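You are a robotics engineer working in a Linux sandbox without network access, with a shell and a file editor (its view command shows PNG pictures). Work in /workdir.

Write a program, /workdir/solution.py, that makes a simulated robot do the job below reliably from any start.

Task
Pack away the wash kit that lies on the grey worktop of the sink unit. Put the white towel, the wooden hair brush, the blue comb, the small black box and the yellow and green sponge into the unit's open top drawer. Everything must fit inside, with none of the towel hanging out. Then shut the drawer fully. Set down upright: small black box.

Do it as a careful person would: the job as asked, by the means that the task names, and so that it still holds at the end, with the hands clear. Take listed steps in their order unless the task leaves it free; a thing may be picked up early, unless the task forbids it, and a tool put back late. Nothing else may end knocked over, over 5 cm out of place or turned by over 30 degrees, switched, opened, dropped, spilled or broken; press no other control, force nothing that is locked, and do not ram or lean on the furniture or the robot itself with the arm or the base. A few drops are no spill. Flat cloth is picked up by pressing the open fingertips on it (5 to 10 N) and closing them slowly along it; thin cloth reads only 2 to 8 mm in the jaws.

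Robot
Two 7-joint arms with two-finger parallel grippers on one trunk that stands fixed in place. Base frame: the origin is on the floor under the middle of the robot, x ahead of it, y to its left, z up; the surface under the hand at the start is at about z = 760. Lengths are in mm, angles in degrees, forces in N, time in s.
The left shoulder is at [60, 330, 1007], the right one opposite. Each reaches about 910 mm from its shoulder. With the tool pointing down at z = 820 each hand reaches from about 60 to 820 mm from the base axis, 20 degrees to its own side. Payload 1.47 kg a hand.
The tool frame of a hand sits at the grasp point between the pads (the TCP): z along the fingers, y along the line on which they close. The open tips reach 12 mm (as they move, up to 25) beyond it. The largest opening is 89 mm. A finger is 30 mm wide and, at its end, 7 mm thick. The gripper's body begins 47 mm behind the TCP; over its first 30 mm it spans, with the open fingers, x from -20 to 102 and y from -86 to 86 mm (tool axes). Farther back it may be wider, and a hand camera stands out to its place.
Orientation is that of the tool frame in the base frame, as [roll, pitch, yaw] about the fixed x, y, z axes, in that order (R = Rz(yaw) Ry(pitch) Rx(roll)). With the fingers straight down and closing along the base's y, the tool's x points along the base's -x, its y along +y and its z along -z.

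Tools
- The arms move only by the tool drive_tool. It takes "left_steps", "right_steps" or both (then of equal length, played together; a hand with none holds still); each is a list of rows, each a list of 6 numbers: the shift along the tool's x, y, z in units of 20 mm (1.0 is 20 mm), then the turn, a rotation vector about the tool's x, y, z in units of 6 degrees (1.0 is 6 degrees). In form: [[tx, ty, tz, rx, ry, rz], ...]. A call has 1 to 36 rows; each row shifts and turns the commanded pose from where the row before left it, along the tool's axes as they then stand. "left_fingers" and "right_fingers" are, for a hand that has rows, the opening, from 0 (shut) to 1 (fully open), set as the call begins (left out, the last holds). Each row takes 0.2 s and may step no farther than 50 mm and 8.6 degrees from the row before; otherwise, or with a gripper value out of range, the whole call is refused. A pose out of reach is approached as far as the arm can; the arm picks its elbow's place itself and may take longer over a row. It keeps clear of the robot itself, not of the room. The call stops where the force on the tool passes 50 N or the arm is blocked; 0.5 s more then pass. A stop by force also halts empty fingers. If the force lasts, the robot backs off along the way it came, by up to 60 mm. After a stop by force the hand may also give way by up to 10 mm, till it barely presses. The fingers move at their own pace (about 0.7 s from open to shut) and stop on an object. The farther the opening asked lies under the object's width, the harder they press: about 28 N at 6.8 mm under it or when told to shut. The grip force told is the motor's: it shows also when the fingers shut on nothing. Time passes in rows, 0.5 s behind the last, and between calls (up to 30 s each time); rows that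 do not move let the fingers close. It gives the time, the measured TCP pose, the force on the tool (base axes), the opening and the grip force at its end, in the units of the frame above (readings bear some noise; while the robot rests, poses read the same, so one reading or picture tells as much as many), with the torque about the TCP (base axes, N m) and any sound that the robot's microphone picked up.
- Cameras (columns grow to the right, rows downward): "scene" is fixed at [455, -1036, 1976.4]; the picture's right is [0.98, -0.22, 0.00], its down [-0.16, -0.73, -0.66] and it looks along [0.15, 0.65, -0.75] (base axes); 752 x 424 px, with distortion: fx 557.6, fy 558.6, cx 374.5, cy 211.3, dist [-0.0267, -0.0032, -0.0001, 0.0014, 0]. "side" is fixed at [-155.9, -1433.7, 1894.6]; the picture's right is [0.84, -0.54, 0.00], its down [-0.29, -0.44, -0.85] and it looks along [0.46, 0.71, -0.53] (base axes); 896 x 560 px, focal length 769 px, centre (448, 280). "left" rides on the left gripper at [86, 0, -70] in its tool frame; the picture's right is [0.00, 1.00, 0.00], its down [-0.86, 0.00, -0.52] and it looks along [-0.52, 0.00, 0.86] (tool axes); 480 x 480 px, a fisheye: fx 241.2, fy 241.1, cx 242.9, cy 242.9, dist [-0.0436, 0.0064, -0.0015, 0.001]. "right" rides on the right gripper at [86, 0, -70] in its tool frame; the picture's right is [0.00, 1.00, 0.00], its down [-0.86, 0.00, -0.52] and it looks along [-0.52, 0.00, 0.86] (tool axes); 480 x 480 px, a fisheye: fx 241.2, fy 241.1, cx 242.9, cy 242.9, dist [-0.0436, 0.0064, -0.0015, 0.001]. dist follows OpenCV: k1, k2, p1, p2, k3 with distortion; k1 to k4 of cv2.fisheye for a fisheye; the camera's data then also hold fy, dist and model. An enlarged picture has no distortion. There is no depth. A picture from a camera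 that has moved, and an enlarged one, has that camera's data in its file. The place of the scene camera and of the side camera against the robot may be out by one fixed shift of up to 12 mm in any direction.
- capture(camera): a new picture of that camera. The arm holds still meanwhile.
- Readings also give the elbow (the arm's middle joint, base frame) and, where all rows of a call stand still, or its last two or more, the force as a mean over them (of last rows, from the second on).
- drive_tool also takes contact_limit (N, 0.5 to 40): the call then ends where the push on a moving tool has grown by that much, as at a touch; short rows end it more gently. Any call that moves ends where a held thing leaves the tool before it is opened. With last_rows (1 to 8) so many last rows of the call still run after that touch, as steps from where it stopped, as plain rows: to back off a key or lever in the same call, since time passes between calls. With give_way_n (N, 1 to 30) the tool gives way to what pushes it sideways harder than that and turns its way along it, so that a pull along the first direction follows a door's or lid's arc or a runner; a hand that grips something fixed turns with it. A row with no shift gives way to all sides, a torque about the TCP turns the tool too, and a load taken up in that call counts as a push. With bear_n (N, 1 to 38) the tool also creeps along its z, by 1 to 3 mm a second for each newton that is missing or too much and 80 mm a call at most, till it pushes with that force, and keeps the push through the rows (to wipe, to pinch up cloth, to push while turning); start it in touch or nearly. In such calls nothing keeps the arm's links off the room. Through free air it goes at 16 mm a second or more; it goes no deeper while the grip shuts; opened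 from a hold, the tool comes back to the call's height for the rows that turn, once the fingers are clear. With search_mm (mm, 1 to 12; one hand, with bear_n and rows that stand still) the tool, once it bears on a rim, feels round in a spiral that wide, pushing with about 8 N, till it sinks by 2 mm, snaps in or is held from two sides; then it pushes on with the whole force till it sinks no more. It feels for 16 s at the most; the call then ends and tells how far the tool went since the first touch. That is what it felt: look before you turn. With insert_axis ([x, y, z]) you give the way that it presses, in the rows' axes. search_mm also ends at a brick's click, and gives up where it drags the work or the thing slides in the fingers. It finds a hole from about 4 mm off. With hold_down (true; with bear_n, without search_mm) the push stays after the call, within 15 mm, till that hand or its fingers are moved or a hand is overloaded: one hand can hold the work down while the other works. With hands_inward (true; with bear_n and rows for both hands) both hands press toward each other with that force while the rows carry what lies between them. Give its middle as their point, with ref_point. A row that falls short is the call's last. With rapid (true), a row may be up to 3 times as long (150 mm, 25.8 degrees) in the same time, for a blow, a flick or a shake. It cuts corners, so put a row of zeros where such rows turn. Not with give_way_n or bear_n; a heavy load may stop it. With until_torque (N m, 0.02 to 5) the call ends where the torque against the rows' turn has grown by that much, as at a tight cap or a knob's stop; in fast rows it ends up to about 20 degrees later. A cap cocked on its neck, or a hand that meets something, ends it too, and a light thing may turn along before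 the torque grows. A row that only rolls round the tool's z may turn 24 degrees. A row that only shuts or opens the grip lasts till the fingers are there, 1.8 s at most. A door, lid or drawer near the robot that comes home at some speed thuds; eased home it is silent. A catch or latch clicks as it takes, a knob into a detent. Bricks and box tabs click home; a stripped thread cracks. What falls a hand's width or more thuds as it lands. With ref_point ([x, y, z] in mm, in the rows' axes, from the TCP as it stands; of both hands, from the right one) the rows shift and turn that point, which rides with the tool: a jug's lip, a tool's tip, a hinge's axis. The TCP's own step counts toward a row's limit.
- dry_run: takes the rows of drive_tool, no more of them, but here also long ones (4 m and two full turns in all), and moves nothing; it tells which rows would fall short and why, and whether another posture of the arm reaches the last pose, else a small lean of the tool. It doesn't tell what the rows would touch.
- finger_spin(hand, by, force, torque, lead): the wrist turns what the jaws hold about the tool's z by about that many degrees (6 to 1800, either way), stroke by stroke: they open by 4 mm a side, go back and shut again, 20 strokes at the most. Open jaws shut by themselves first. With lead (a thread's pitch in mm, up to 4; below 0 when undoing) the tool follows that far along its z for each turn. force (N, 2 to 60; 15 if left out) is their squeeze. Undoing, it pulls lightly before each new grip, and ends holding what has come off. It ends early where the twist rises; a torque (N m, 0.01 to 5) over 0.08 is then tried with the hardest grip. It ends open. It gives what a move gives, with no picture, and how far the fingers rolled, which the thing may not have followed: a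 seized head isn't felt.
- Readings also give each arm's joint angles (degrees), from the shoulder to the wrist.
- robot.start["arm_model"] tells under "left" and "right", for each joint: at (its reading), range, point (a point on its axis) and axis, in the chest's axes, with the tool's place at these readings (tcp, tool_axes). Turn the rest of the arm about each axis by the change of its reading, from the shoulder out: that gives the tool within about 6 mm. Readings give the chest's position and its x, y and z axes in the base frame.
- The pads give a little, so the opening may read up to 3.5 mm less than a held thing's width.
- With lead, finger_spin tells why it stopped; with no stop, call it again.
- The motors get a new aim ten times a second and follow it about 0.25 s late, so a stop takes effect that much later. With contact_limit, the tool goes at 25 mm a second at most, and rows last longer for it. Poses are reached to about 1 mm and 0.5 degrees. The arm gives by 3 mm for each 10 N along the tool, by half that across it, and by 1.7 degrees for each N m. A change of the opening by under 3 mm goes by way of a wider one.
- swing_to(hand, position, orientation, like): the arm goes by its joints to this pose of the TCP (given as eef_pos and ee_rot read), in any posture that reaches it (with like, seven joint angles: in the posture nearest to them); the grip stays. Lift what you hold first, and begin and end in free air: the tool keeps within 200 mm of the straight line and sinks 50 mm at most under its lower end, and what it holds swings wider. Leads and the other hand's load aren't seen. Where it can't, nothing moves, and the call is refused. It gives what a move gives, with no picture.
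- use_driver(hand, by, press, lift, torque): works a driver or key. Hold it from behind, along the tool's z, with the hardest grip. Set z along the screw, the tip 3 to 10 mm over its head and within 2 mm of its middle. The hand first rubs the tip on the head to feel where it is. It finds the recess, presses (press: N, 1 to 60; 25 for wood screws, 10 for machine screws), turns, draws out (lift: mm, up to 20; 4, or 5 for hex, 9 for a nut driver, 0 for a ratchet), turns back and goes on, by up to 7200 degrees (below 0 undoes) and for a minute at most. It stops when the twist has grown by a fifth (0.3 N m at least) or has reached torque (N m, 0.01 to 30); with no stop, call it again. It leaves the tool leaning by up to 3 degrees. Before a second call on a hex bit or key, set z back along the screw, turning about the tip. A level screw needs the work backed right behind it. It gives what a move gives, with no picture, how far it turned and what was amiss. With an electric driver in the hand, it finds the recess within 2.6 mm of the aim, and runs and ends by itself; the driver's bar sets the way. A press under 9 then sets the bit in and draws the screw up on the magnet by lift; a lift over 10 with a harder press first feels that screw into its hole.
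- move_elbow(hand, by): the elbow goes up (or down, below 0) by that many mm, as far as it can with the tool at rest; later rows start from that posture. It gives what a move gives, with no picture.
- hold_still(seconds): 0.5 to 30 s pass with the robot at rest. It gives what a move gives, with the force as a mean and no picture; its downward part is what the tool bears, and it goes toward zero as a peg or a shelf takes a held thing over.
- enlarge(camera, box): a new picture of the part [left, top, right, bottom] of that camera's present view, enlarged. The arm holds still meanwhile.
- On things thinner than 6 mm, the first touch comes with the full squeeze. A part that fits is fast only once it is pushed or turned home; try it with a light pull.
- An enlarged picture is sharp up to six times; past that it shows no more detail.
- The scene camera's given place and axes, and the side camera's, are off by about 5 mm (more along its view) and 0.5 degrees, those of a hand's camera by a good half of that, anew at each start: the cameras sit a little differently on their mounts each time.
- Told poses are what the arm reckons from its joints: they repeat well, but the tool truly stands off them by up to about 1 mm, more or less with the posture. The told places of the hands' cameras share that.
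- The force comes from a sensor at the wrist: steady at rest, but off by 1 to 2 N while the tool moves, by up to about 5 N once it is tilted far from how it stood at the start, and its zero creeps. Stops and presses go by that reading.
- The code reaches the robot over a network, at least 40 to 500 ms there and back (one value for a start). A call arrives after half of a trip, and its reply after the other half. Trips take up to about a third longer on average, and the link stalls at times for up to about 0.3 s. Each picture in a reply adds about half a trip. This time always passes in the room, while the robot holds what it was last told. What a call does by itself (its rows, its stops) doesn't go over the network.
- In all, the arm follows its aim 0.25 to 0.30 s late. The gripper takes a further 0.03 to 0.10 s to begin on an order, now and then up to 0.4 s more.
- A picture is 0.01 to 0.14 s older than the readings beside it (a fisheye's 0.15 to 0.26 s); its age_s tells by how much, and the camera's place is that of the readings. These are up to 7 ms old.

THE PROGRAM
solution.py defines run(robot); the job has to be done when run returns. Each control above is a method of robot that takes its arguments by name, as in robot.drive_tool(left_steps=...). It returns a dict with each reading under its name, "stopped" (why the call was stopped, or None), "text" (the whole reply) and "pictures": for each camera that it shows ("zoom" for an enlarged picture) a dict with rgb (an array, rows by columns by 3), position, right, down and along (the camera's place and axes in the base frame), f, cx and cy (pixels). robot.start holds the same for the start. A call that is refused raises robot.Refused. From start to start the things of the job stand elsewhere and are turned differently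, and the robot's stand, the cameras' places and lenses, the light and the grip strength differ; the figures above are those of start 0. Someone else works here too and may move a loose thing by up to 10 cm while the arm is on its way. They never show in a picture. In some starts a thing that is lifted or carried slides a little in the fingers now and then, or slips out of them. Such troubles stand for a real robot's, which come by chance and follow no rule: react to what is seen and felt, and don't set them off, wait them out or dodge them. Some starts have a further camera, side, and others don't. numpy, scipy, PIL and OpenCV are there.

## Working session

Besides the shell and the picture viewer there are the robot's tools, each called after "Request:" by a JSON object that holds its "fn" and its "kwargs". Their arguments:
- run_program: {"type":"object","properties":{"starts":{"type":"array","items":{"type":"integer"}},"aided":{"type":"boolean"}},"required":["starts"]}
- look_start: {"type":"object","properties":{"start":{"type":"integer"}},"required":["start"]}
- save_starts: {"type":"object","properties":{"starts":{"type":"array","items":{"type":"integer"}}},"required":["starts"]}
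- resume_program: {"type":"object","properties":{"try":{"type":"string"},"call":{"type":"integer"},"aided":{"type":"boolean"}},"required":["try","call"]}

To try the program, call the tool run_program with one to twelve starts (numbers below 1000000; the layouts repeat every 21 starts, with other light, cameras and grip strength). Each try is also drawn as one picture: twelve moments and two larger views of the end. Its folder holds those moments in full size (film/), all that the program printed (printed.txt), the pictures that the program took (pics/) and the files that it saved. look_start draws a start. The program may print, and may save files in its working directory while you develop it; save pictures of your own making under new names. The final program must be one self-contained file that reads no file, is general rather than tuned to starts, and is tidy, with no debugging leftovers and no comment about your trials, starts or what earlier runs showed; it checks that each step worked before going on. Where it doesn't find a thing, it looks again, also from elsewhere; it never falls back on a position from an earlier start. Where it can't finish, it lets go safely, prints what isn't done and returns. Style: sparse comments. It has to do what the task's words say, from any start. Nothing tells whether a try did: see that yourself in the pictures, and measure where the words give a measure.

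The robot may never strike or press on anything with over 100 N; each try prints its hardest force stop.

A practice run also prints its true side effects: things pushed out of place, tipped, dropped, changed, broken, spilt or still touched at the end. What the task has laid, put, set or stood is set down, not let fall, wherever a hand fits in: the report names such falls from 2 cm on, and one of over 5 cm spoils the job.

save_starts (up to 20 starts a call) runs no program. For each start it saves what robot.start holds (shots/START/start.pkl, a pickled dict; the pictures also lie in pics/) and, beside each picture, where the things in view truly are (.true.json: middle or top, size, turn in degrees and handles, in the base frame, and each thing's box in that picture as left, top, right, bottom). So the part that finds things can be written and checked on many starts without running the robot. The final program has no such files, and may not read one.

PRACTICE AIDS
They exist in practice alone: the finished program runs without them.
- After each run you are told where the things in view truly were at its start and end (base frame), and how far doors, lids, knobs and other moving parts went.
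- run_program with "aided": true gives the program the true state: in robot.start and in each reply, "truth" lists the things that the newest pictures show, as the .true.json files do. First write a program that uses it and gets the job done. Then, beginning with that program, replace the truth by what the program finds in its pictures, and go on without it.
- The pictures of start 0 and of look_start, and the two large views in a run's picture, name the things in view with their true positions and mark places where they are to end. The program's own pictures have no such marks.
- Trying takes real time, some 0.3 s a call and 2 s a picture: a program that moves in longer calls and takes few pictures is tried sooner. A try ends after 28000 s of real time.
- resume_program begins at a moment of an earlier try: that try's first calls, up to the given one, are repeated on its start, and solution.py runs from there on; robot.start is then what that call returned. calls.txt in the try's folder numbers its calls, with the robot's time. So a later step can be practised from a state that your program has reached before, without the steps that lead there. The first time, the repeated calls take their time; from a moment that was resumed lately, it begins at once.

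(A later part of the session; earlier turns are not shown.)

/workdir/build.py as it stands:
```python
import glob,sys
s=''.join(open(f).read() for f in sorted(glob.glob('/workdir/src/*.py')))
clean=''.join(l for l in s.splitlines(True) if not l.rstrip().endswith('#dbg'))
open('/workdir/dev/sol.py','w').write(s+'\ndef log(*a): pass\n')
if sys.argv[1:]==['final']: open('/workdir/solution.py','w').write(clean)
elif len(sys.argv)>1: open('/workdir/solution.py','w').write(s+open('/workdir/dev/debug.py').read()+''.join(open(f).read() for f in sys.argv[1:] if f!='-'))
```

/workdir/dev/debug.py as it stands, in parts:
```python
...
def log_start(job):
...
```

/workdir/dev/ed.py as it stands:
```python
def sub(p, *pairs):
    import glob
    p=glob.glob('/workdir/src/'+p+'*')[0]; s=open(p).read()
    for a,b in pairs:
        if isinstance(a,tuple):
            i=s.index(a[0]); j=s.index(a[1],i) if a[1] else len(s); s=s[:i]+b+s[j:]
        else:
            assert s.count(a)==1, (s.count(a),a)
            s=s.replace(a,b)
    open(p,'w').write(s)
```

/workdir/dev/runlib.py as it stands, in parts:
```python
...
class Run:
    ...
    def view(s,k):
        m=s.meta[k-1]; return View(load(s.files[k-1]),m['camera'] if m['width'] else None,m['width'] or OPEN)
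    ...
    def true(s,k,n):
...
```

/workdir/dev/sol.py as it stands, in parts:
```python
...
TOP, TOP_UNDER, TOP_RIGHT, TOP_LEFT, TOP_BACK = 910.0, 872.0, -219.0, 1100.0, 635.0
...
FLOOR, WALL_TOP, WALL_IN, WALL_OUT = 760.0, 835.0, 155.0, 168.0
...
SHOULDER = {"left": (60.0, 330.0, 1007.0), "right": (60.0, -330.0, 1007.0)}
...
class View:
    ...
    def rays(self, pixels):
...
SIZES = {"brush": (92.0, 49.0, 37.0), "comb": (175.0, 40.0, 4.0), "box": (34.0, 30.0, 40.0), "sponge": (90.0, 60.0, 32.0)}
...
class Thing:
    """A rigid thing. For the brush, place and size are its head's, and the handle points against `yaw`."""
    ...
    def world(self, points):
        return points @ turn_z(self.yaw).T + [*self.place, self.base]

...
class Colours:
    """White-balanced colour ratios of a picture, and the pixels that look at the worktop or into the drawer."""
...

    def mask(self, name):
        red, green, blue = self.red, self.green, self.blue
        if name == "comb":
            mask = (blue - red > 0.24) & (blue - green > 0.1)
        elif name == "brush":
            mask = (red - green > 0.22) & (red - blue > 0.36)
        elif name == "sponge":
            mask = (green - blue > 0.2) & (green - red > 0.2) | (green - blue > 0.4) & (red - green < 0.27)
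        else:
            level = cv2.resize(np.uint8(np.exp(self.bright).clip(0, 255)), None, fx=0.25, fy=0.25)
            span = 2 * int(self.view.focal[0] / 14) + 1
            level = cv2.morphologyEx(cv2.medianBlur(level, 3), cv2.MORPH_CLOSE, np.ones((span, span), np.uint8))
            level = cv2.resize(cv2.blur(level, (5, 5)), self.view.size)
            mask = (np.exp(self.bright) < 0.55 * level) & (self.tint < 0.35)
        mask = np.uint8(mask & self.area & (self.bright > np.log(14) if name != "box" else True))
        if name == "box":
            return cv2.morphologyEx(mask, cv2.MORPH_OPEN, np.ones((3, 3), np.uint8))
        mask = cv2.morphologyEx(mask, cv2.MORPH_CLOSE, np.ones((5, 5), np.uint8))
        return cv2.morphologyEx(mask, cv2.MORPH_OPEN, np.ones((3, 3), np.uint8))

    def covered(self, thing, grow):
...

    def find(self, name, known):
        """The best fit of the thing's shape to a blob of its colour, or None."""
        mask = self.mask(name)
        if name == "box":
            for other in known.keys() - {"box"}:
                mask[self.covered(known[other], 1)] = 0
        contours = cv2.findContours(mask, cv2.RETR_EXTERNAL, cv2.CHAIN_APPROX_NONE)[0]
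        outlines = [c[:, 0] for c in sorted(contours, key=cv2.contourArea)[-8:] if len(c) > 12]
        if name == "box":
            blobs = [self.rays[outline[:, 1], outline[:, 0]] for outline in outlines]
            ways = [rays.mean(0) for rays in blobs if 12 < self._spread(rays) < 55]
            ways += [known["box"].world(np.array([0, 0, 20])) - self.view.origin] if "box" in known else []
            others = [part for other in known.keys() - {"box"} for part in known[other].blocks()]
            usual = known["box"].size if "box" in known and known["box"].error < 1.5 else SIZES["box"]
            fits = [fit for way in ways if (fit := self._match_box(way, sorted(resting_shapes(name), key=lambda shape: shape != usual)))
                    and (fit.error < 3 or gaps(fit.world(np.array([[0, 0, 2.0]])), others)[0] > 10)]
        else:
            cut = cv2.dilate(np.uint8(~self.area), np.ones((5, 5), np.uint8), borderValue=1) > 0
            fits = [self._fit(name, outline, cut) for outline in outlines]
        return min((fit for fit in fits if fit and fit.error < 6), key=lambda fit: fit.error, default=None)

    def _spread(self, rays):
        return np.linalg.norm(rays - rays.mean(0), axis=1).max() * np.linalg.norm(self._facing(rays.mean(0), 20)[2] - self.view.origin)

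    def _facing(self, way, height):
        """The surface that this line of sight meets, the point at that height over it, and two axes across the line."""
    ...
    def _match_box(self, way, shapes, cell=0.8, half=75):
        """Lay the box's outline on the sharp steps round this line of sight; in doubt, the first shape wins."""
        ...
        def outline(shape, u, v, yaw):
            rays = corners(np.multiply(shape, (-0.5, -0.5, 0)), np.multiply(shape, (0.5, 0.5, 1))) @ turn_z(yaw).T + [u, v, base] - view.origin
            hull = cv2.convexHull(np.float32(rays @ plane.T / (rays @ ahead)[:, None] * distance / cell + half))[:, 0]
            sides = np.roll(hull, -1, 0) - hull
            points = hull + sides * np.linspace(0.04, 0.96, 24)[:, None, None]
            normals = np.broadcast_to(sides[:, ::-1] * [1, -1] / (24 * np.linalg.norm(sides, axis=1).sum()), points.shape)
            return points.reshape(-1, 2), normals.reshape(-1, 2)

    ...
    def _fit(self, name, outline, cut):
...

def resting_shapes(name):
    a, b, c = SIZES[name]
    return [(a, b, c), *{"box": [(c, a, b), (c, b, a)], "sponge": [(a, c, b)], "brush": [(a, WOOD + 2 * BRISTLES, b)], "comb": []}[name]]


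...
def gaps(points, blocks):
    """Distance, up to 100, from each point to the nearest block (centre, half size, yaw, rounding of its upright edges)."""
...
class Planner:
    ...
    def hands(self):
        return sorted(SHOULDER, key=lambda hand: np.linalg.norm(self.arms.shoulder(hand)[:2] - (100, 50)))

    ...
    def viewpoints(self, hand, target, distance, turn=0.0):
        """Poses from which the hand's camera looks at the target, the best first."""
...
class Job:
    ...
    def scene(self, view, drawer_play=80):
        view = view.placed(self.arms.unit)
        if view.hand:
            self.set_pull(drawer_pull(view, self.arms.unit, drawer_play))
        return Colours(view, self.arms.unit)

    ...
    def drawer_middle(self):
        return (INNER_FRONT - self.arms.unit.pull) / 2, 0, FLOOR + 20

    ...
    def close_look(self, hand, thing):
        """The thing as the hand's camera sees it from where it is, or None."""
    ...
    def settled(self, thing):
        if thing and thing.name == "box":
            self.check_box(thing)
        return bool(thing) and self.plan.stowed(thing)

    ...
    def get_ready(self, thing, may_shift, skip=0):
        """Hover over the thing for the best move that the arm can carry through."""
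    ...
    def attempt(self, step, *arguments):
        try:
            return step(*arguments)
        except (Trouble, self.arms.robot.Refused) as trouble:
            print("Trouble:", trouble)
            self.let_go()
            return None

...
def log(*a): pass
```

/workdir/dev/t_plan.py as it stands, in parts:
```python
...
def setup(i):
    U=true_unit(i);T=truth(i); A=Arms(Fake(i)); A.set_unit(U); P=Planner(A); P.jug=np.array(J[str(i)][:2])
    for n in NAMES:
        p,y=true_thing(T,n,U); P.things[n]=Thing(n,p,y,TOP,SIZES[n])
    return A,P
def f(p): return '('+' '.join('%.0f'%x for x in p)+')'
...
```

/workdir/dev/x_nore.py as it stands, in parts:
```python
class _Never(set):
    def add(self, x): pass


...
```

View /workdir/pics/m.png

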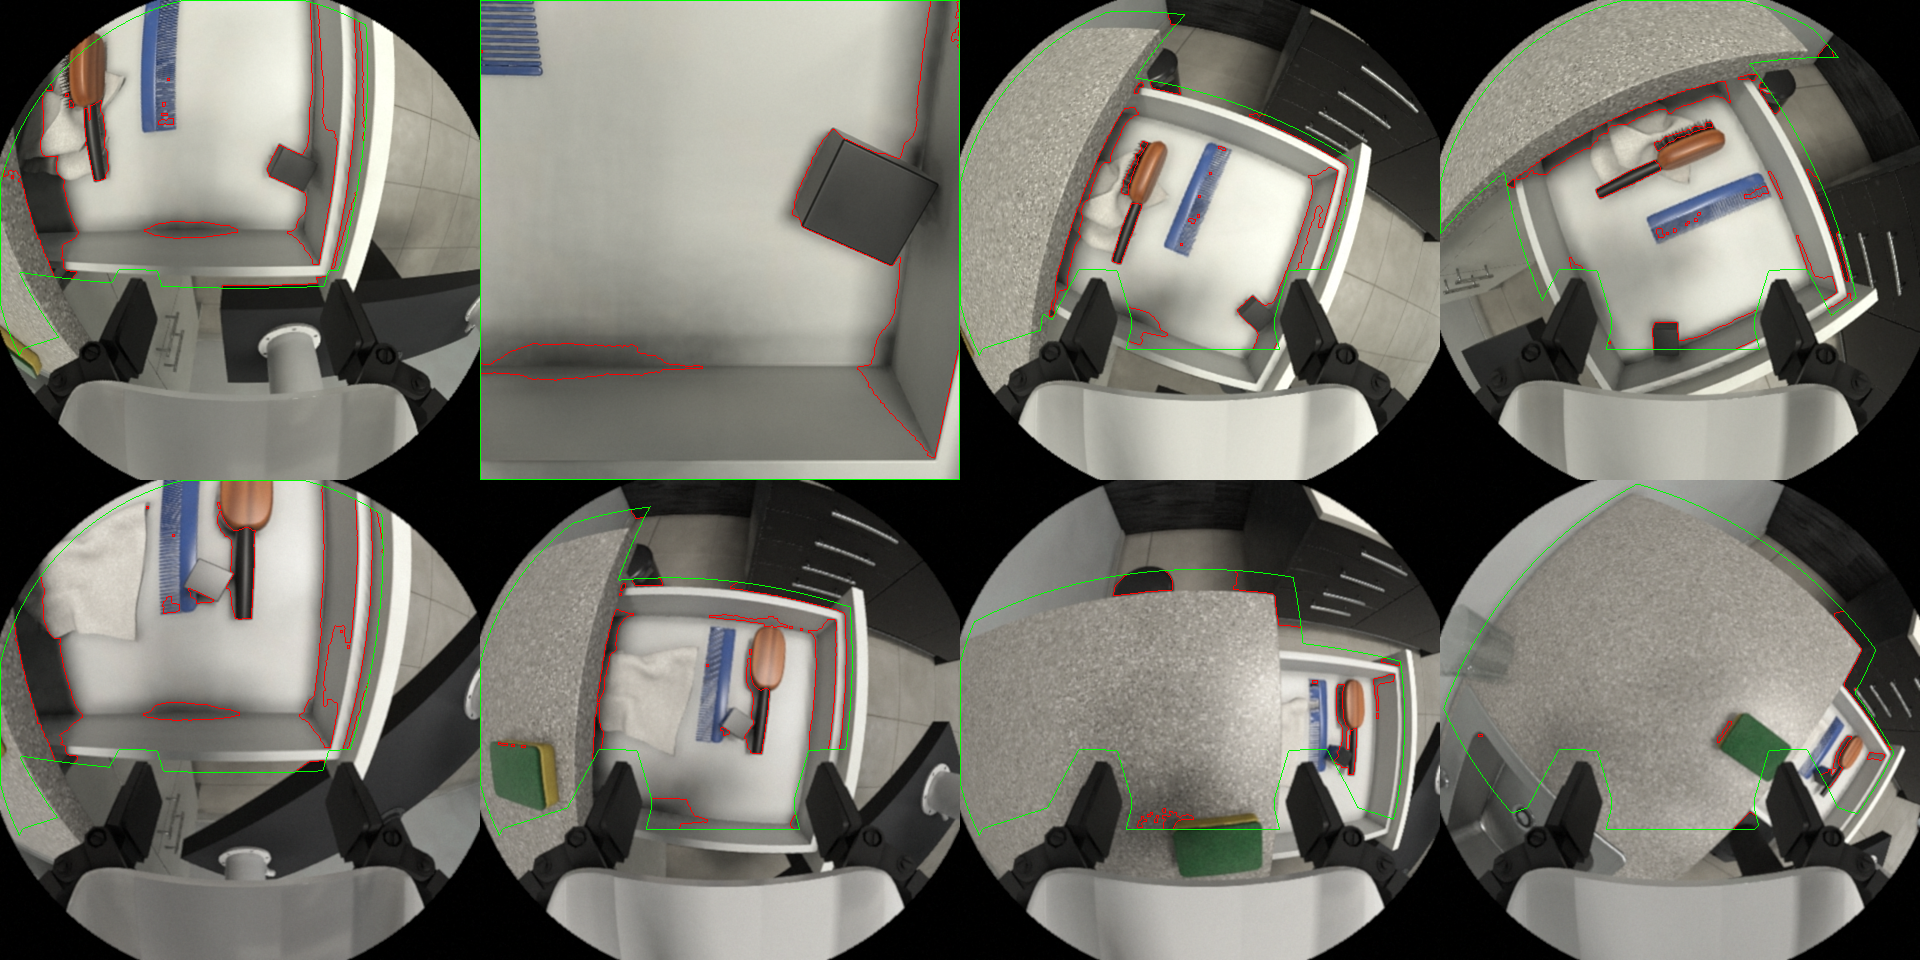

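```bash
cd /workdir/dev; python3 - <<'E'
from ed import sub
sub('40',('    def mask(self, name):','    def mask(self, name, darkness=0.55):'),
('mask = (np.exp(self.bright) < 0.55 * level)','mask = (np.exp(self.bright) < darkness * level)'),
(('''    def find(self, name, known):''','''    def _spread(self'''),'''    def find(self, name, known):
        """The best fit of the thing's shape to a blob of its colour, or None."""
        if name == "box":
            fits = self._box_fits(known.get("box"), [thing for thing in known.values() if thing.name != "box"])
        else:
            cut = cv2.dilate(np.uint8(~self.area), np.ones((5, 5), np.uint8), borderValue=1) > 0
            fits = [self._fit(name, outline, cut) for outline in outlines(self.mask(name))]
        return min((fit for fit in fits if fit and fit.error < 6), key=lambda fit: fit.error, default=None)

    def _box_fits(self, last, others):
        """Fits to the dark patches of about the box's size, and at its last place."""
        bare, ways = np.ones(self.bright.shape, bool), []
        for other in others:
            bare &= ~self.covered(other, 1)
        for darkness in (0.55, 0.45, 0.35):
            blobs = [self.rays[outline[:, 1], outline[:, 0]] for outline in outlines(self.mask("box", darkness) & bare)]
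            ways += [rays.mean(0) for rays in blobs if 12 < self._spread(rays) < 55
                     and all(self._spread(np.array([rays.mean(0), way])) > 6 for way in ways)]
        ways += [last.world(np.array([0, 0, 20])) - self.view.origin] if last else []
        usual = last.size if last and last.error < 1.5 else SIZES["box"]
        shapes, blocks = sorted(resting_shapes("box"), key=lambda shape: shape != usual), [part for other in others for part in other.blocks()]
        return [fit for way in ways if (fit := self._match_box(way, shapes))
                and (fit.error < 3 or gaps(fit.world(np.array([[0, 0, 2.0]])), blocks)[0] > 10)]

'''),
('''def resting_shapes(name):''','''def outlines(mask):
    contours = cv2.findContours(mask, cv2.RETR_EXTERNAL, cv2.CHAIN_APPROX_NONE)[0]
    return [contour[:, 0] for contour in sorted(contours, key=cv2.contourArea)[-8:] if len(contour) > 12]


def resting_shapes(name):'''))
E
cd ..; cp dev/sol.py /tmp/sol_old.py; python3 build.py; cd dev; cat > /tmp/p.py <<'E'
from runlib import *
import sol_old,time
ta=tb=0; st={'a':[0,0],'b':[0,0]}
for R in [Run(r) for r in sys.argv[1:]]:
    for k in range(2,len(R)+1):
        if R.meta[k-1]['camera'] not in SHOULDER: continue
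        if R.meta[k-1]['width']<40 or k%2: continue
        s=R.scene(k); so=sol_old.Colours(s.view,s.unit)
        known={}
        for n in ('brush','comb','sponge'):
            p=R.true(k,n)
            if p: known[n]=Thing(n,p[0],p[1],FLOOR if p[2]<880 else TOP,SIZES[n])
        t0=time.time(); a=s.find('box',known); t1=time.time(); b=so.find('box',known); t2=time.time(); ta+=t1-t0; tb+=t2-t1
        p=R.true(k,'box'); res={}
        for key,t in (('a',a),('b',b)):
            if t and t.error<4.8:
                good=p is not None and np.linalg.norm(t.place-p[0])<14; st[key][0 if good else 1]+=1; res[key]=good
        if res.get('a')!=res.get('b'):
            d=lambda t:t and '%.0f %.0f %.0f%s e%.1f'%(*t.place,t.yaw,'' if t.stands else '!',t.error) or '-'
            print(R.name,k,d(b),'>',d(a),'true',p and p[0].round(),flush=True)
print(st,ta,tb)
E
export PYTHONPATH=.:/tmp:$PYTHONPATH; (timeout 570 python3 /tmp/p.py 27.3 27.0 28.119 > /tmp/a.txt & timeout 570 python3 /tmp/p.py 27.1 27.5 28.150 > /tmp/b.txt; wait); cat /tmp/a.txt /tmp/b.txt
```

```text
27.3 34 - > -161 130 110! e2.4 true [-160.  128.]
27.3 52 - > -255 72 156! e3.0 true [-255.   70.]
27.3 60 - > -250 70 66 e2.4 true [-255.   70.]
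27.3 64 - > -250 68 158 e2.6 true [-255.   70.]
27.3 66 - > -256 73 157! e2.6 true [-255.   70.]
27.3 68 - > -257 73 69 e3.8 true [-255.   70.]
27.3 70 - > -255 71 157! e1.4 true [-255.   70.]
27.3 78 - > -251 70 158 e2.9 true [-255.   70.]
27.0 34 70 15 122 e5.0 > 76 18 120 e0.7 true [76. 21.]
27.0 42 - > -224 106 158! e2.2 true [-222.  106.]
27.0 44 -175 82 164 e5.4 > -224 105 156! e4.5 true [-222.  106.]
27.0 80 - > -189 102 89 e1.9 true [-189.  102.]
27.0 82 - > -191 100 91 e3.1 true [-189.  102.]
28.119 14 - > 195 332 124 e1.6 true [196. 335.]
28.119 24 264 352 84 e5.7 > 192 335 127! e4.1 true [196. 335.]
28.119 26 - > -189 99 -0 e1.0 true [-190.   99.]
{'a': [60, 0], 'b': [44, 0]} 132.25664281845093 75.35331726074219
27.1 46 - > -168 94 109! e1.4 true [-166.   94.]
27.1 54 - > -236 101 111! e2.7 true [-234.  101.]
27.1 58 - > -236 101 110! e2.4 true [-234.  101.]
27.1 60 - > -236 101 111! e2.8 true [-234.  101.]
27.5 66 - > -194 100 89 e0.8 true None
28.150 26 - > -202 98 180 e0.8 true [-201.   97.]
{'a': [39, 10], 'b': [34, 9]} 131.74601769447327 77.32349419593811
```

```bash
cd /workdir/dev; python3 - <<'E'
from ed import sub
sub('70',(('''        spots = [((180, 120, TOP), 360, 0)''','''        for spot in spots:'''),'''        u, _, z = self.drawer_middle()
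        spots = [((180, 120, TOP), 360, 0), ((u, 0, z), 330, 0), ((300, 220, TOP), 280, -25), ((280, -60, TOP), 300, 25),
                 ((90, 250, TOP), 260, 25), ((90, -60, TOP), 260, -25), ((u, -130, z), 280, 0), ((u - 60, 130, z), 280, 0)]
'''),
('''        plan, shifts, doubted, failed = self.plan, 0, False, []
''','''        plan, shifts, doubted, failed, unseen = self.plan, 0, False, [], []
'''),
('''            seen = self.close_look(move.hand, thing)
            if self.settled(seen)''','''            seen = self.close_look(move.hand, thing)
            if not seen and repeats(unseen, thing):
                seen = plan.things[name] = thing  # glare can hide it from straight above
            elif not seen:
                unseen.append(thing.place)
            if self.settled(seen)'''),
('''            repeats = sum(np.linalg.norm(place - seen.place) < 8 for place in failed)
            move = self.get_ready(seen, shifts < 3, 2 * max(repeats - 1, 0))
''','''            move = self.get_ready(seen, shifts < 3, 2 * max(repeats(failed, seen) - 1, 0))
'''),
('check=not repeats):','check=not repeats(failed, seen)):'),
('''class Job:
''','''def repeats(places, thing):
    return sum(np.linalg.norm(place - thing.place) < 8 for place in places)


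class Job:
'''))
E
cd ..; python3 build.py; cd dev; cat > /tmp/p.py <<'E'
from t_plan import *
for i in (0,1,3):
    A,P=setup(i)
    print(i,[f(next(P.viewpoints(P.hands[0],np.array(t,float),d,o),[])) for t,d,o in (((-139,-130,780),280,0),((-199,130,780),280,0))])
from runlib import *
for R in [Run(r) for r in ('27.1','27.5','28.150')]:
    for k in range(2,len(R)+1,2):
        if R.meta[k-1]['camera'] not in SHOULDER or R.meta[k-1]['width']<40: continue
        if R.true(k,'box') is None: print(R.name,k,end=' | ')
E
PYTHONPATH=.:/tmp:$PYTHONPATH python3 /tmp/p.py
```

```text
0 ['(-145 -127 960 -26 21 0)', '(-175 136 958 14 11 0)']
1 ['(-142 -92 956 -85 31 0)', '(-199 168 956 -90 31 0)']
3 ['(-149 -94 956 -74 31 0)', '(-191 107 958 -72 11 0)']
27.5 48 | 27.5 50 | 27.5 54 | 27.5 56 | 27.5 58 | 27.5 60 | 27.5 62 | 27.5 64 | 27.5 66 | 27.5 68 | 
```

```bash
cd /workdir/dev; cat > x_invert.py <<'E'


def run(robot):
    job = Job(robot)
    log_start(job)
    real, first = job.pack, [True]

    def pack(name):
        if name == "box" and first[0]:
            first[0] = False
            job.plan.box_up = np.array([0, 0, -1.0])
            real(name)
            log("INVERTED")
            job.plan.box_up = job.label_sought = None
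            job.fallen.add("box")
        return real(name)
    job.pack = pack
    job.attempt(job.work)
    print(job.packed, job.shut)
E
cd ..; python3 build.py dev/x_invert.py
```

```text
(no output)
```

Request:
{"fn": "run_program", "kwargs": {"starts": [23,33,24], "aided": true}}

```text
start 23: the program ran to its end; ended at 543 s after 355 calls; force stops 0; side effects: none; picture: runs/031_start23/film.png
truly, at the start (base frame, mm): white neck towel middle [898.0, 196.0, 913.0], its own corners [[708.0, 151.0, 920.0], [826.0, 22.0, 913.0], [1072.0, 246.0, 920.0], [954.0, 374.0, 913.0]], 100% lying open; top wash unit drawer inside top [581.0, 43.0, 760.0], turned -45.0 degrees; wooden hair brush middle [784.0, 312.0, 928.0], turned -126.0 degrees; comb middle [588.0, 200.0, 912.0], turned 97.0 degrees; sponge middle [703.0, 416.0, 926.0]; small black box middle [539.0, 441.0, 930.0], turned 162.0 degrees; top wash unit drawer middle [535.0, -2.0, 780.0], slid to 350.0 (shut 0.0, open 475.0)
truly, at the end (base frame, mm): white neck towel middle [804.0, 277.0, 775.0], its own corners [[682.0, 245.0, 779.0], [809.0, 229.0, 763.0], [848.0, 313.0, 762.0], [748.0, 255.0, 762.0]], 33% lying open; wooden hair brush middle [757.0, 154.0, 778.0], turned 134.0 degrees; comb middle [822.0, 206.0, 777.0], turned 137.0 degrees; sponge middle [728.0, 315.0, 783.0]; small black box middle [669.0, 288.0, 779.0], turned 135.0 degrees; top wash unit drawer middle [782.0, 245.0, 780.0], slid to -0.0 (shut 0.0, open 475.0); second wash unit drawer middle [782.0, 245.0, 636.0], slid to 0.0 (shut 0.0, open 475.0)
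truly, parts that move: top wash unit drawer slides from 0 (shut) to 475 (open) mm: 350 at the start, -0 to 350 on the way, -0 at the end; second wash unit drawer slides from 0 (shut) to 475 (open) mm: 0 at the start, 0 to 0 on the way, 0 at the end; tap lever turns from 0 (shut) to 40 (open) degrees: -0 at the start, -0 to -0 on the way, -0 at the end; third wash unit drawer slides from 0 (shut) to 475 (open) mm: 0 at the start, 0 to 0 on the way, 0 at the end; right wash unit sink cupboard door turns from 0 (shut) to 94 (open) degrees: 0 at the start, 0 to 0 on the way, 0 at the end
Trouble: the towel is out of reach
Trouble: the towel is out of reach
{'comb', 'box', 'brush', 'towel', 'sponge'} True

start 33: the program ran to its end; ended at 462 s after 289 calls; force stops 0; side effects: papers box tipped; picture: runs/031_start33/film.png
truly, at the start (base frame, mm): white neck towel middle [874.0, -496.0, 913.0], its own corners [[707.0, -394.0, 920.0], [699.0, -569.0, 913.0], [1032.0, -584.0, 920.0], [1039.0, -410.0, 913.0]], 100% lying open; top wash unit drawer inside top [541.0, -380.0, 760.0], turned -90.0 degrees; wooden hair brush middle [644.0, -455.0, 928.0], turned 85.0 degrees; comb middle [719.0, -235.0, 912.0], turned -15.0 degrees; sponge middle [669.0, -125.0, 926.0]; small black box middle [883.0, -330.0, 930.0], turned 169.0 degrees; top wash unit drawer middle [477.0, -380.0, 780.0], slid to 350.0 (shut 0.0, open 475.0)
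truly, at the end (base frame, mm): 
truly, parts that move: top wash unit drawer slides from 0 (shut) to 475 (open) mm: 350 at the start, 15.5 to 350 on the way, 15.5 at the end; second wash unit drawer slides from 0 (shut) to 475 (open) mm: 0 at the start, 0 to 0 on the way, 0 at the end; third wash unit drawer slides from 0 (shut) to 475 (open) mm: 0 at the start, 0 to 0 on the way, 0 at the end
{'comb', 'brush', 'towel', 'sponge', 'box'} True

start 24: the program ran to its end; ended at 587 s after 338 calls; force stops 0; side effects: papers box tipped; picture: runs/031_start24/film.png
truly, at the start (base frame, mm): white neck towel middle [596.0, 924.0, 913.0], its own corners [[494.0, 757.0, 920.0], [669.0, 749.0, 913.0], [684.0, 1082.0, 920.0], [510.0, 1089.0, 913.0]], 100% lying open; top wash unit drawer inside top [480.0, 591.0, 760.0], turned 0.0 degrees; wooden hair brush middle [420.0, 842.0, 928.0], turned 77.0 degrees; comb middle [295.0, 888.0, 912.0], turned 93.0 degrees; sponge middle [189.0, 807.0, 926.0]; small black box middle [209.0, 682.0, 930.0], turned 58.0 degrees; top wash unit drawer middle [480.0, 527.0, 780.0], slid to 350.0 (shut 0.0, open 475.0)
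truly, at the end (base frame, mm): white neck towel middle [488.0, 935.0, 783.0], its own corners [[461.0, 850.0, 762.0], [494.0, 896.0, 762.0], [530.0, 953.0, 762.0], [412.0, 903.0, 762.0]], 27% lying open; wooden hair brush middle [533.0, 785.0, 778.0], turned 1.0 degrees; comb middle [534.0, 869.0, 768.0], turned 3.0 degrees; sponge middle [392.0, 902.0, 781.0]; small black box middle [381.0, 777.0, 779.0], turned 0.0 degrees; top wash unit drawer middle [480.0, 877.0, 780.0], slid to -0.0 (shut 0.0, open 475.0); second wash unit drawer middle [480.0, 877.0, 636.0], slid to 0.0 (shut 0.0, open 475.0); third wash unit drawer middle [480.0, 877.0, 493.0], slid to 0.0 (shut 0.0, open 475.0)
truly, parts that move: top wash unit drawer slides from 0 (shut) to 475 (open) mm: 350 at the start, -0 to 350 on the way, -0 at the end; second wash unit drawer slides from 0 (shut) to 475 (open) mm: 0 at the start, 0 to 0 on the way, 0 at the end; third wash unit drawer slides from 0 (shut) to 475 (open) mm: 0 at the start, 0 to 0 on the way, 0 at the end
{'box', 'sponge', 'towel', 'comb', 'brush'} False
```

```bash
cd /workdir; ls; ls src dev; wc -l src/*.py solution.py; cd dev; ./L 31.23 200
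```

```text
__pycache__
build.py
dev
mont.py
pics
runs
shots
solution.py
src
start0
summ.py
summ2.py
dev:
L
base0.py
brush.py
camlib.py
debug.py
ed.py
fitdim.py
hand.py
jugpics.py
jugs.json
jugs.py
lay.py
ortho.py
runlib.py
sol.py
t_cover.py
t_jug.py
t_jug2.py
t_jug3.py
t_label.py
t_label2.py
t_land.py
t_lying.py
t_plan.py
t_plan2.py
t_room.py
t_stance.py
t_things.py
t_unit.py
v1.py
v2.py
v3.py
v4.py
v5.py
v6.py
v7.py
v8.py
v9.py
x_drop.py
x_invert.py
x_light.py
x_nore.py
x_short.py
x_survey.py
x_swing.py
x_topple.py
x_trace.py

src:
10_models.py
20_camera.py
30_unit.py
40_things.py
43_label.py
45_cloth.py
50_arms.py
60_plan.py
70_job.py
    75 src/10_models.py
   105 src/20_camera.py
   160 src/30_unit.py
   318 src/40_things.py
    41 src/43_label.py
    74 src/45_cloth.py
   220 src/50_arms.py
   429 src/60_plan.py
   461 src/70_job.py
  1965 solution.py
  3848 total
  0.0 unit (604 68 45 350) 397 93
  0.0 park right 1
 13.9 elbow (65 -35 -24 106 -14 106 -139) (54 -33 -18 107 -10 105 -144)
 24.6 unit (606 69 45 351) 688 87 (-4.6 15 54 2.4 -0.3 2.7)
 24.6 jug (546 261)
 24.6 seen#4 comb(80 106 52) e3.0 d(0 2 0) | box(233 37 57) e3.5 d(17 -273 30)
 24.6 seen#4 brush(255 39 193) e3.2 d(2 1 4) | box(216 312 27) e1.4 d(0 2 0) | sponge(314 177 100) e1.9 d(1 1 -1)
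 24.6 seen#4 brush(254 40 190) e2.4 d(2 2 1)
 24.6 towel patch 56 92
 32.1 pinch (282 -73 939 -53 30 0.0) (282 -73 1172 -53 50 0.0)
 32.1 towel patch 64 99
 39.9 lower -0.3 (-0.1 -0.1 1.9) 62 stopped in row 9 (left hand): the force on the tool changed by as much
 48.9 pinched (283 -74 942 -53 31 0.1) 52 (0.1 0.4 8.1)
 63.0 towel carried (-70 -1.1 812 0.2 35 -0.4) 52 (-0.4 -0.1 1.1) None
 69.5 towel left 0.0
 72.3 heap 34 ((-257 -136) (25 86)) True
 81.7 seen#9 brush(256 40 188) e2.1 d(4 2 -1) | box(216 312 26) e1.2 d(0 2 -1) | sponge(314 176 101) e1.4 d(0 -0 1)
 84.0 move brush (262 41 945 7.6 20 0.0) 75 12 (120 4.5 945 -120 20 0.0) 4
 92.7 grip brush (-1.1 -0.1 2.0 -0.0 -0.1 -0.2) 49 26 (0.5 -0.1 2.7)
 98.5 carried (119 4.1 958 -120 20 -0.2) 49 26 (0.1 0.2 -0.7) None
 98.5 held brush (-3.0 -0.6 1.1) tilt 0
100.8 lower 1.7 (0.0 -0.3 0.5) 49 stopped in row 8 (left hand): the force on the tool changed by as much
103.8 seen#12 brush(122 10 424) e1.9 d(-2 -1 3)
107.0 seen#13 brush(121 10 63) e1.9 d(-3 -1 2) | comb(78 107 52) e2.1 d(-2 2 0)
110.0 move brush (117 2.3 942 -117 5.0 0.0) 75 12 (-181 -13 792 -90 5.0 0.0) 5
118.9 grip brush (-0.1 0.7 -0.1 -0.2 0.1 0.1) 49 26 (0.6 -0.4 0.3)
124.5 carried (-181 -13 830 -90 5.2 -0.1) 49 26 (0.1 0.1 -0.6) None
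124.5 held brush (-1.8 1.8 -0.0) tilt 0
128.7 lower 1.9 (0.1 0.1 -0.3) 49 stopped in row 8 (left hand): the force on the tool changed by as much
131.7 seen#16 brush(-183 -6.9 92) e2.3 d(-1 -5 3)
135.8 seen#17 comb(79 106 52) e1.4 d(-1 1 0)
138.3 move comb (79 106 934 -128 0.0 0.0) 66 12 (28 40 934 0.0 0.0 0.0) 4
147.2 lower -1.5 (0.2 0.2 1.0) 66 stopped in row 9 (left hand): the force on the tool changed by as much
150.1 grip comb (0.7 1.2 0.4 0.4 -0.1 -0.1) 40 26 (0.1 0.1 0.2)
155.6 carried (28 40 946 -0.2 -0.0 -0.1) 40 26 (0.1 0.0 0.2) None
155.6 held comb (0.8 -0.2 0.1) tilt 0
158.0 lower 0.3 (0.2 -0.1 0.8) 40 stopped in row 9 (left hand): the force on the tool changed by as much
160.8 seen#20 comb(30 39 -0.3) e1.4 d(1 0 -0)
162.9 seen#21 comb(30 39 180) e1.3 d(0 0 -0)
162.9 move comb (-24 40 920 -0.4 0.0 0.0) 66 26 (-103 2.0 784 -90 0.0 0.0) 5
173.0 grip comb (-0.2 0.9 -0.1 0.1 -0.0 -0.1) 40 26 (0.1 0.0 0.1)
179.2 carried (-103 2.8 822 -90 -0.1 0.0) 40 26 (0.3 -0.1 0.3) None
179.2 held comb (0.4 0.7 -0.6) tilt 0
182.8 lower 13 (0.2 0.4 3.9) 40 stopped in row 5 (left hand): the force on the tool changed by as much
184.8 lower 12 (0.1 0.1 4.3) 40 stopped in row 7 (left hand): the force on the tool changed by as much
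188.6 seen#24 brush(-182 -5.6 452) e3.3 d(-0 -4 3) | comb(-102 -52 92) e2.8 d(-1 5 1)
196.7 seen#25 box(216 311 28) e1.0 d(1 1 1) | sponge(314 177 100) e1.5 d(1 1 -1)
196.7 seen#26 box(216 310 28) e0.6 d(1 0 1)
201.4 move box (204 304 941 28 50 0.0) 56 65 (84 25 941 30 -40 0.0) 4
210.0 grip box (-0.5 -0.1 -0.5 0.2 0.0 -0.2) 30 26 (0.4 -0.1 0.1)
215.8 carried (84 25 1005 30 -40 -0.2) 30 26 (-0.1 0.2 0.1) None
215.8 held box (0.5 0.5 -0.4) tilt 90
221.2 lower 0.2 (0.1 0.3 0.4) 30 stopped in row 9 (left hand): the force on the tool changed by as much
224.1 seen#29 box(77 21 30)! e0.7 d(1 1 0)
224.1 seen#30 box(77 20 31)! e0.4 d(1 0 1)
231.4 seen#31 box(75 20 31)! e1.1 d(-0 0 1)
231.4 seen#32 box(76 20 30)! e0.5 d(1 -0 0)
235.3 move box (64 12 941 30 50 0.0) 56 65 (87 27 944 30 -40 0.0) 4
243.3 grip box (-1.3 0.0 -0.1 -0.0 0.0 -0.1) 30 26 (0.3 0.0 0.2)
249.1 carried (86 27 1009 30 -40 0.2) 30 26 (0.1 -0.1 -0.2) None
249.1 held box (0.4 0.5 0.6) tilt 180
254.3 lower 0.7 (0.2 -0.1 0.9) 30 stopped in row 8 (left hand): the force on the tool changed by as much
257.3 seen#35 box(75 21 30) e0.8 d(2 0 0)
257.3 seen#36 box(75 21 30) e0.5 d(2 0 -0)
266.0 seen#37 brush(-181 -3.9 91) e3.9 d(1 -2 2) | comb(-102 -53 98) e4.3 d(-1 4 7) | box(73 20 30) e1.0 d(-0 -0 0)
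266.0 seen#38 box(73 20 30) e0.5 d(-1 -1 0)
269.3 move box (73 20 941 -60 0.0 0.0) 60 12 (-191 110 791 -90 0.0 0.0) 5
278.2 grip box (-0.2 -0.3 -0.7 -0.1 0.2 0.2) 34 26 (0.1 -0.4 0.1)
284.0 carried (-190 111 828 -90 0.1 -0.1) 34 25 (0.1 0.0 0.0) None
284.0 held box (0.2 0.1 -1.0) tilt 180
288.2 lower -1.3 (0.1 -0.2 -0.1) 34 stopped in row 7 (left hand): the force on the tool changed by as much
291.1 seen#41 brush(-183 -1.8 279) e2.8 d(-2 0 -171) | comb(-91 -59 267) e3.9 d(10 -2 -4) | box(-191 109 0.5) e1.1 d(-0 -0 0)
291.1 seen#42 box(-190 109 2.4) e1.1 d(-0 0 2)
291.1 INVERTED
294.7 elbow (-2.5 5.3 47 126 -4.9 50 2.4) (-2.5 5.3 47 126 -4.9 50 2.4)
295.9 seen#43 brush(-184 -1.9 279) e2.8 d(-2 0 -170) | comb(-90 -59 269) e3.7 d(11 -2 -2) | box(-191 109 0.4) e1.1 d(-0 -0 0)
295.9 seen#44 box(-190 109 1.5) e1.2 d(0 0 1)
300.0 label (15 17)
303.0 label (18 72)
303.0 box up (-0.0 -0.0 -1.0)
304.6 elbow (15 -15 56 138 12 42 16) (33 -11 38 139 3.4 41 23)
306.7 move box (-190 109 799 -89 0.0 0.0) 60 52 (75 20 949 -90 0.0 0.0) 5
315.6 grip box (-0.2 -0.2 -1.5 0.1 0.1 -0.2) 34 25 (0.4 -0.1 0.2)
322.0 carried (76 21 958 -90 0.1 0.0) 34 26 (0.0 -0.1 -0.1) None
322.0 held box (0.5 0.0 -1.3) tilt 180
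324.4 lower -0.9 (0.3 0.0 0.7) 34 stopped in row 8 (left hand): the force on the tool changed by as much
327.4 seen#51 brush(-180 -4.5 90) e3.5 d(2 -3 1) | comb(-101 -54 97) e3.4 d(-0 3 6) | box(75 20 0.1) e1.1 d(-1 0 0)
327.4 seen#52 box(74 21 0.1) e1.1 d(-1 1 0)
334.2 seen#53 box(75 20 0.3) e2.1 d(-1 -0 0)
334.2 seen#54 box(75 19 -0.0) e1.0 d(-0 -0 -0)
337.6 move box (61 19 941 -0.0 50 0.0) 56 65 (84 25 941 30 -40 0.0) 4
345.7 grip box (-1.1 -0.1 -0.5 -0.1 -0.1 0.1) 30 26 (0.1 -0.1 -0.1)
351.5 carried (84 25 1006 30 -40 0.1) 30 26 (0.0 -0.1 -0.3) None
351.5 held box (1.1 -0.3 0.4) tilt 90
356.7 lower 1.2 (0.1 -0.1 0.5) 30 stopped in row 8 (left hand): the force on the tool changed by as much
359.9 seen#57 box(76 22 30)! e1.4 d(1 1 0)
359.9 seen#58 box(76 21 31)! e0.8 d(1 1 1)
366.8 seen#59 box(75 20 34)! e4.4 d(0 -0 4)
366.8 seen#60 box(75 20 30)! e3.2 d(0 -0 -0)
370.7 move box (63 13 941 30 50 0.0) 56 65 (87 27 944 30 -40 0.0) 4
377.2 not confirmed
379.7 seen#62 
379.7 seen#63 box(72 19 30) e3.6 d(-3 -2 -0)
385.5 seen#64 sponge(314 178 -80) e1.5 d(-0 1 -0)
389.4 seen#65 brush(-178 -3.5 88) e4.1 d(4 -2 -1) | comb(-101 -60 92) e4.6 d(-1 -3 1) | box(74 21 30)! e2.5 d(-1 0 -0)
395.1 seen#66 box(76 21 33)! e4.3 d(1 -0 3)
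395.1 seen#67 box(75 20 30)! e3.3 d(-0 -0 -0)
398.6 move box (63 13 941 30 50 0.0) 56 65 (87 27 944 30 -40 0.0) 4
406.4 grip box (-0.8 0.1 -1.0 0.1 0.2 0.1) 30 26 (-0.1 -0.4 -0.1)
412.1 carried (86 27 1009 30 -40 -0.3) 30 26 (0.1 -0.4 -0.2) None
412.1 held box (1.5 -0.3 0.3) tilt 0
417.4 lower 0.6 (0.2 -0.5 1.0) 30 stopped in row 8 (left hand): the force on the tool changed by as much
420.2 seen#69 box(76 20 31) e1.0 d(2 0 1)
420.2 seen#70 box(76 20 31) e0.7 d(2 0 1)
428.9 seen#71 brush(-181 -3.9 92) e3.6 d(0 -2 2) | box(74 20 30) e1.0 d(0 -0 0)
428.9 seen#72 box(74 20 30) e0.5 d(-0 -0 -0)
432.8 move box (74 20 941 -60 0.0 0.0) 60 12 (-151 110 791 -90 0.0 0.0) 5
441.5 grip box (-0.4 1.0 -0.8 0.2 -0.1 0.2) 34 26 (0.1 -0.3 -0.2)
447.1 carried (-151 111 827 -90 -0.0 0.2) 34 26 (-0.0 0.1 -0.4) None
447.1 held box (1.5 0.3 -0.5) tilt 0
451.3 lower -1.3 (0.3 -0.4 0.3) 34 stopped in row 8 (left hand): the force on the tool changed by as much
454.3 seen#74 brush(-180 -1.3 -102) e3.0 d(1 1 169) | comb(-97 -60 88) e3.5 d(4 -3 -3) | box(-152 109 181) e1.1 d(-1 -0 1)
454.3 seen#75 box(-151 109 182) e1.3 d(-1 0 2)
461.7 seen#76 sponge(313 176 101) e1.6 d(-1 -0 0)
463.8 move sponge (317 157 937 -79 5.0 0.0) 86 12 (-93 65 787 -90 5.0 0.0) 5
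472.1 grip sponge (0.2 -0.9 1.8 -0.3 0.2 0.0) 40 9.3 (0.4 -0.6 2.7)
479.1 carried (-93 66 824 -90 5.0 0.0) 40 8.4 (0.2 -0.4 -0.2) None
479.1 held sponge (-1.2 -0.0 3.8) tilt None
483.1 lower 4.9 (-0.3 -0.6 3.2) 40 stopped in row 7 (left hand): the force on the tool changed by as much
486.1 seen#79 brush(-182 -4.3 91)! e2.3 d(0 -2 2) | comb(-100 -53 93) e2.9 d(1 4 1) | box(-153 110 2.0) e4.4 d(-2 1 2) | sponge(-90 87 90) e2.1 d(-1 -0 -1)
490.1 heap 36 ((-260 -151) (34 143)) True
490.1 seen#80 brush(-180 -2.9 89) e2.9 d(2 -1 -0) | comb(-101 -58 92) e3.5 d(-1 -0 0) | box(-151 110 183) e1.8 d(-0 1 3) | sponge(-91 88 91) e1.7 d(-2 1 0)
495.7 towel left 0.0
498.3 heap 36 ((-257 -151) (34 146)) True
501.9 towel left 0.0
504.6 heap 30 ((-221 -151) (40 146)) False
510.4 push left (-328 0.0 858 -90 0.0 30) 253 (40 50 48 78 -58 91 50)
518.1 DRAWER 203.3
523.1 DRAWER 98.1
523.1 pushed (-77 1.5 857 -90 0.1 30) (-2.8 -0.3 -0.5) None
523.1 pushed 998 (-2.8 -0.3 -0.5) None False
528.2 elbow (17 39 47 96 -59 77 40) (48 30 6.6 98 -37 64 29)
532.6 push left (-85 140 790 -30 75 0.0) 108 (63 27 -0.8 142 -100 73 169)
538.0 DRAWER 15.3
538.0 pushed (-0.5 139 788 -30 75 -0.3) (-2.1 -1.7 -0.4) None
541.4 DRAWER -0.0
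541.4 pushed 5.6 (-1.4 -0.1 0.6) stopped in row 14 (left hand): the force True
```

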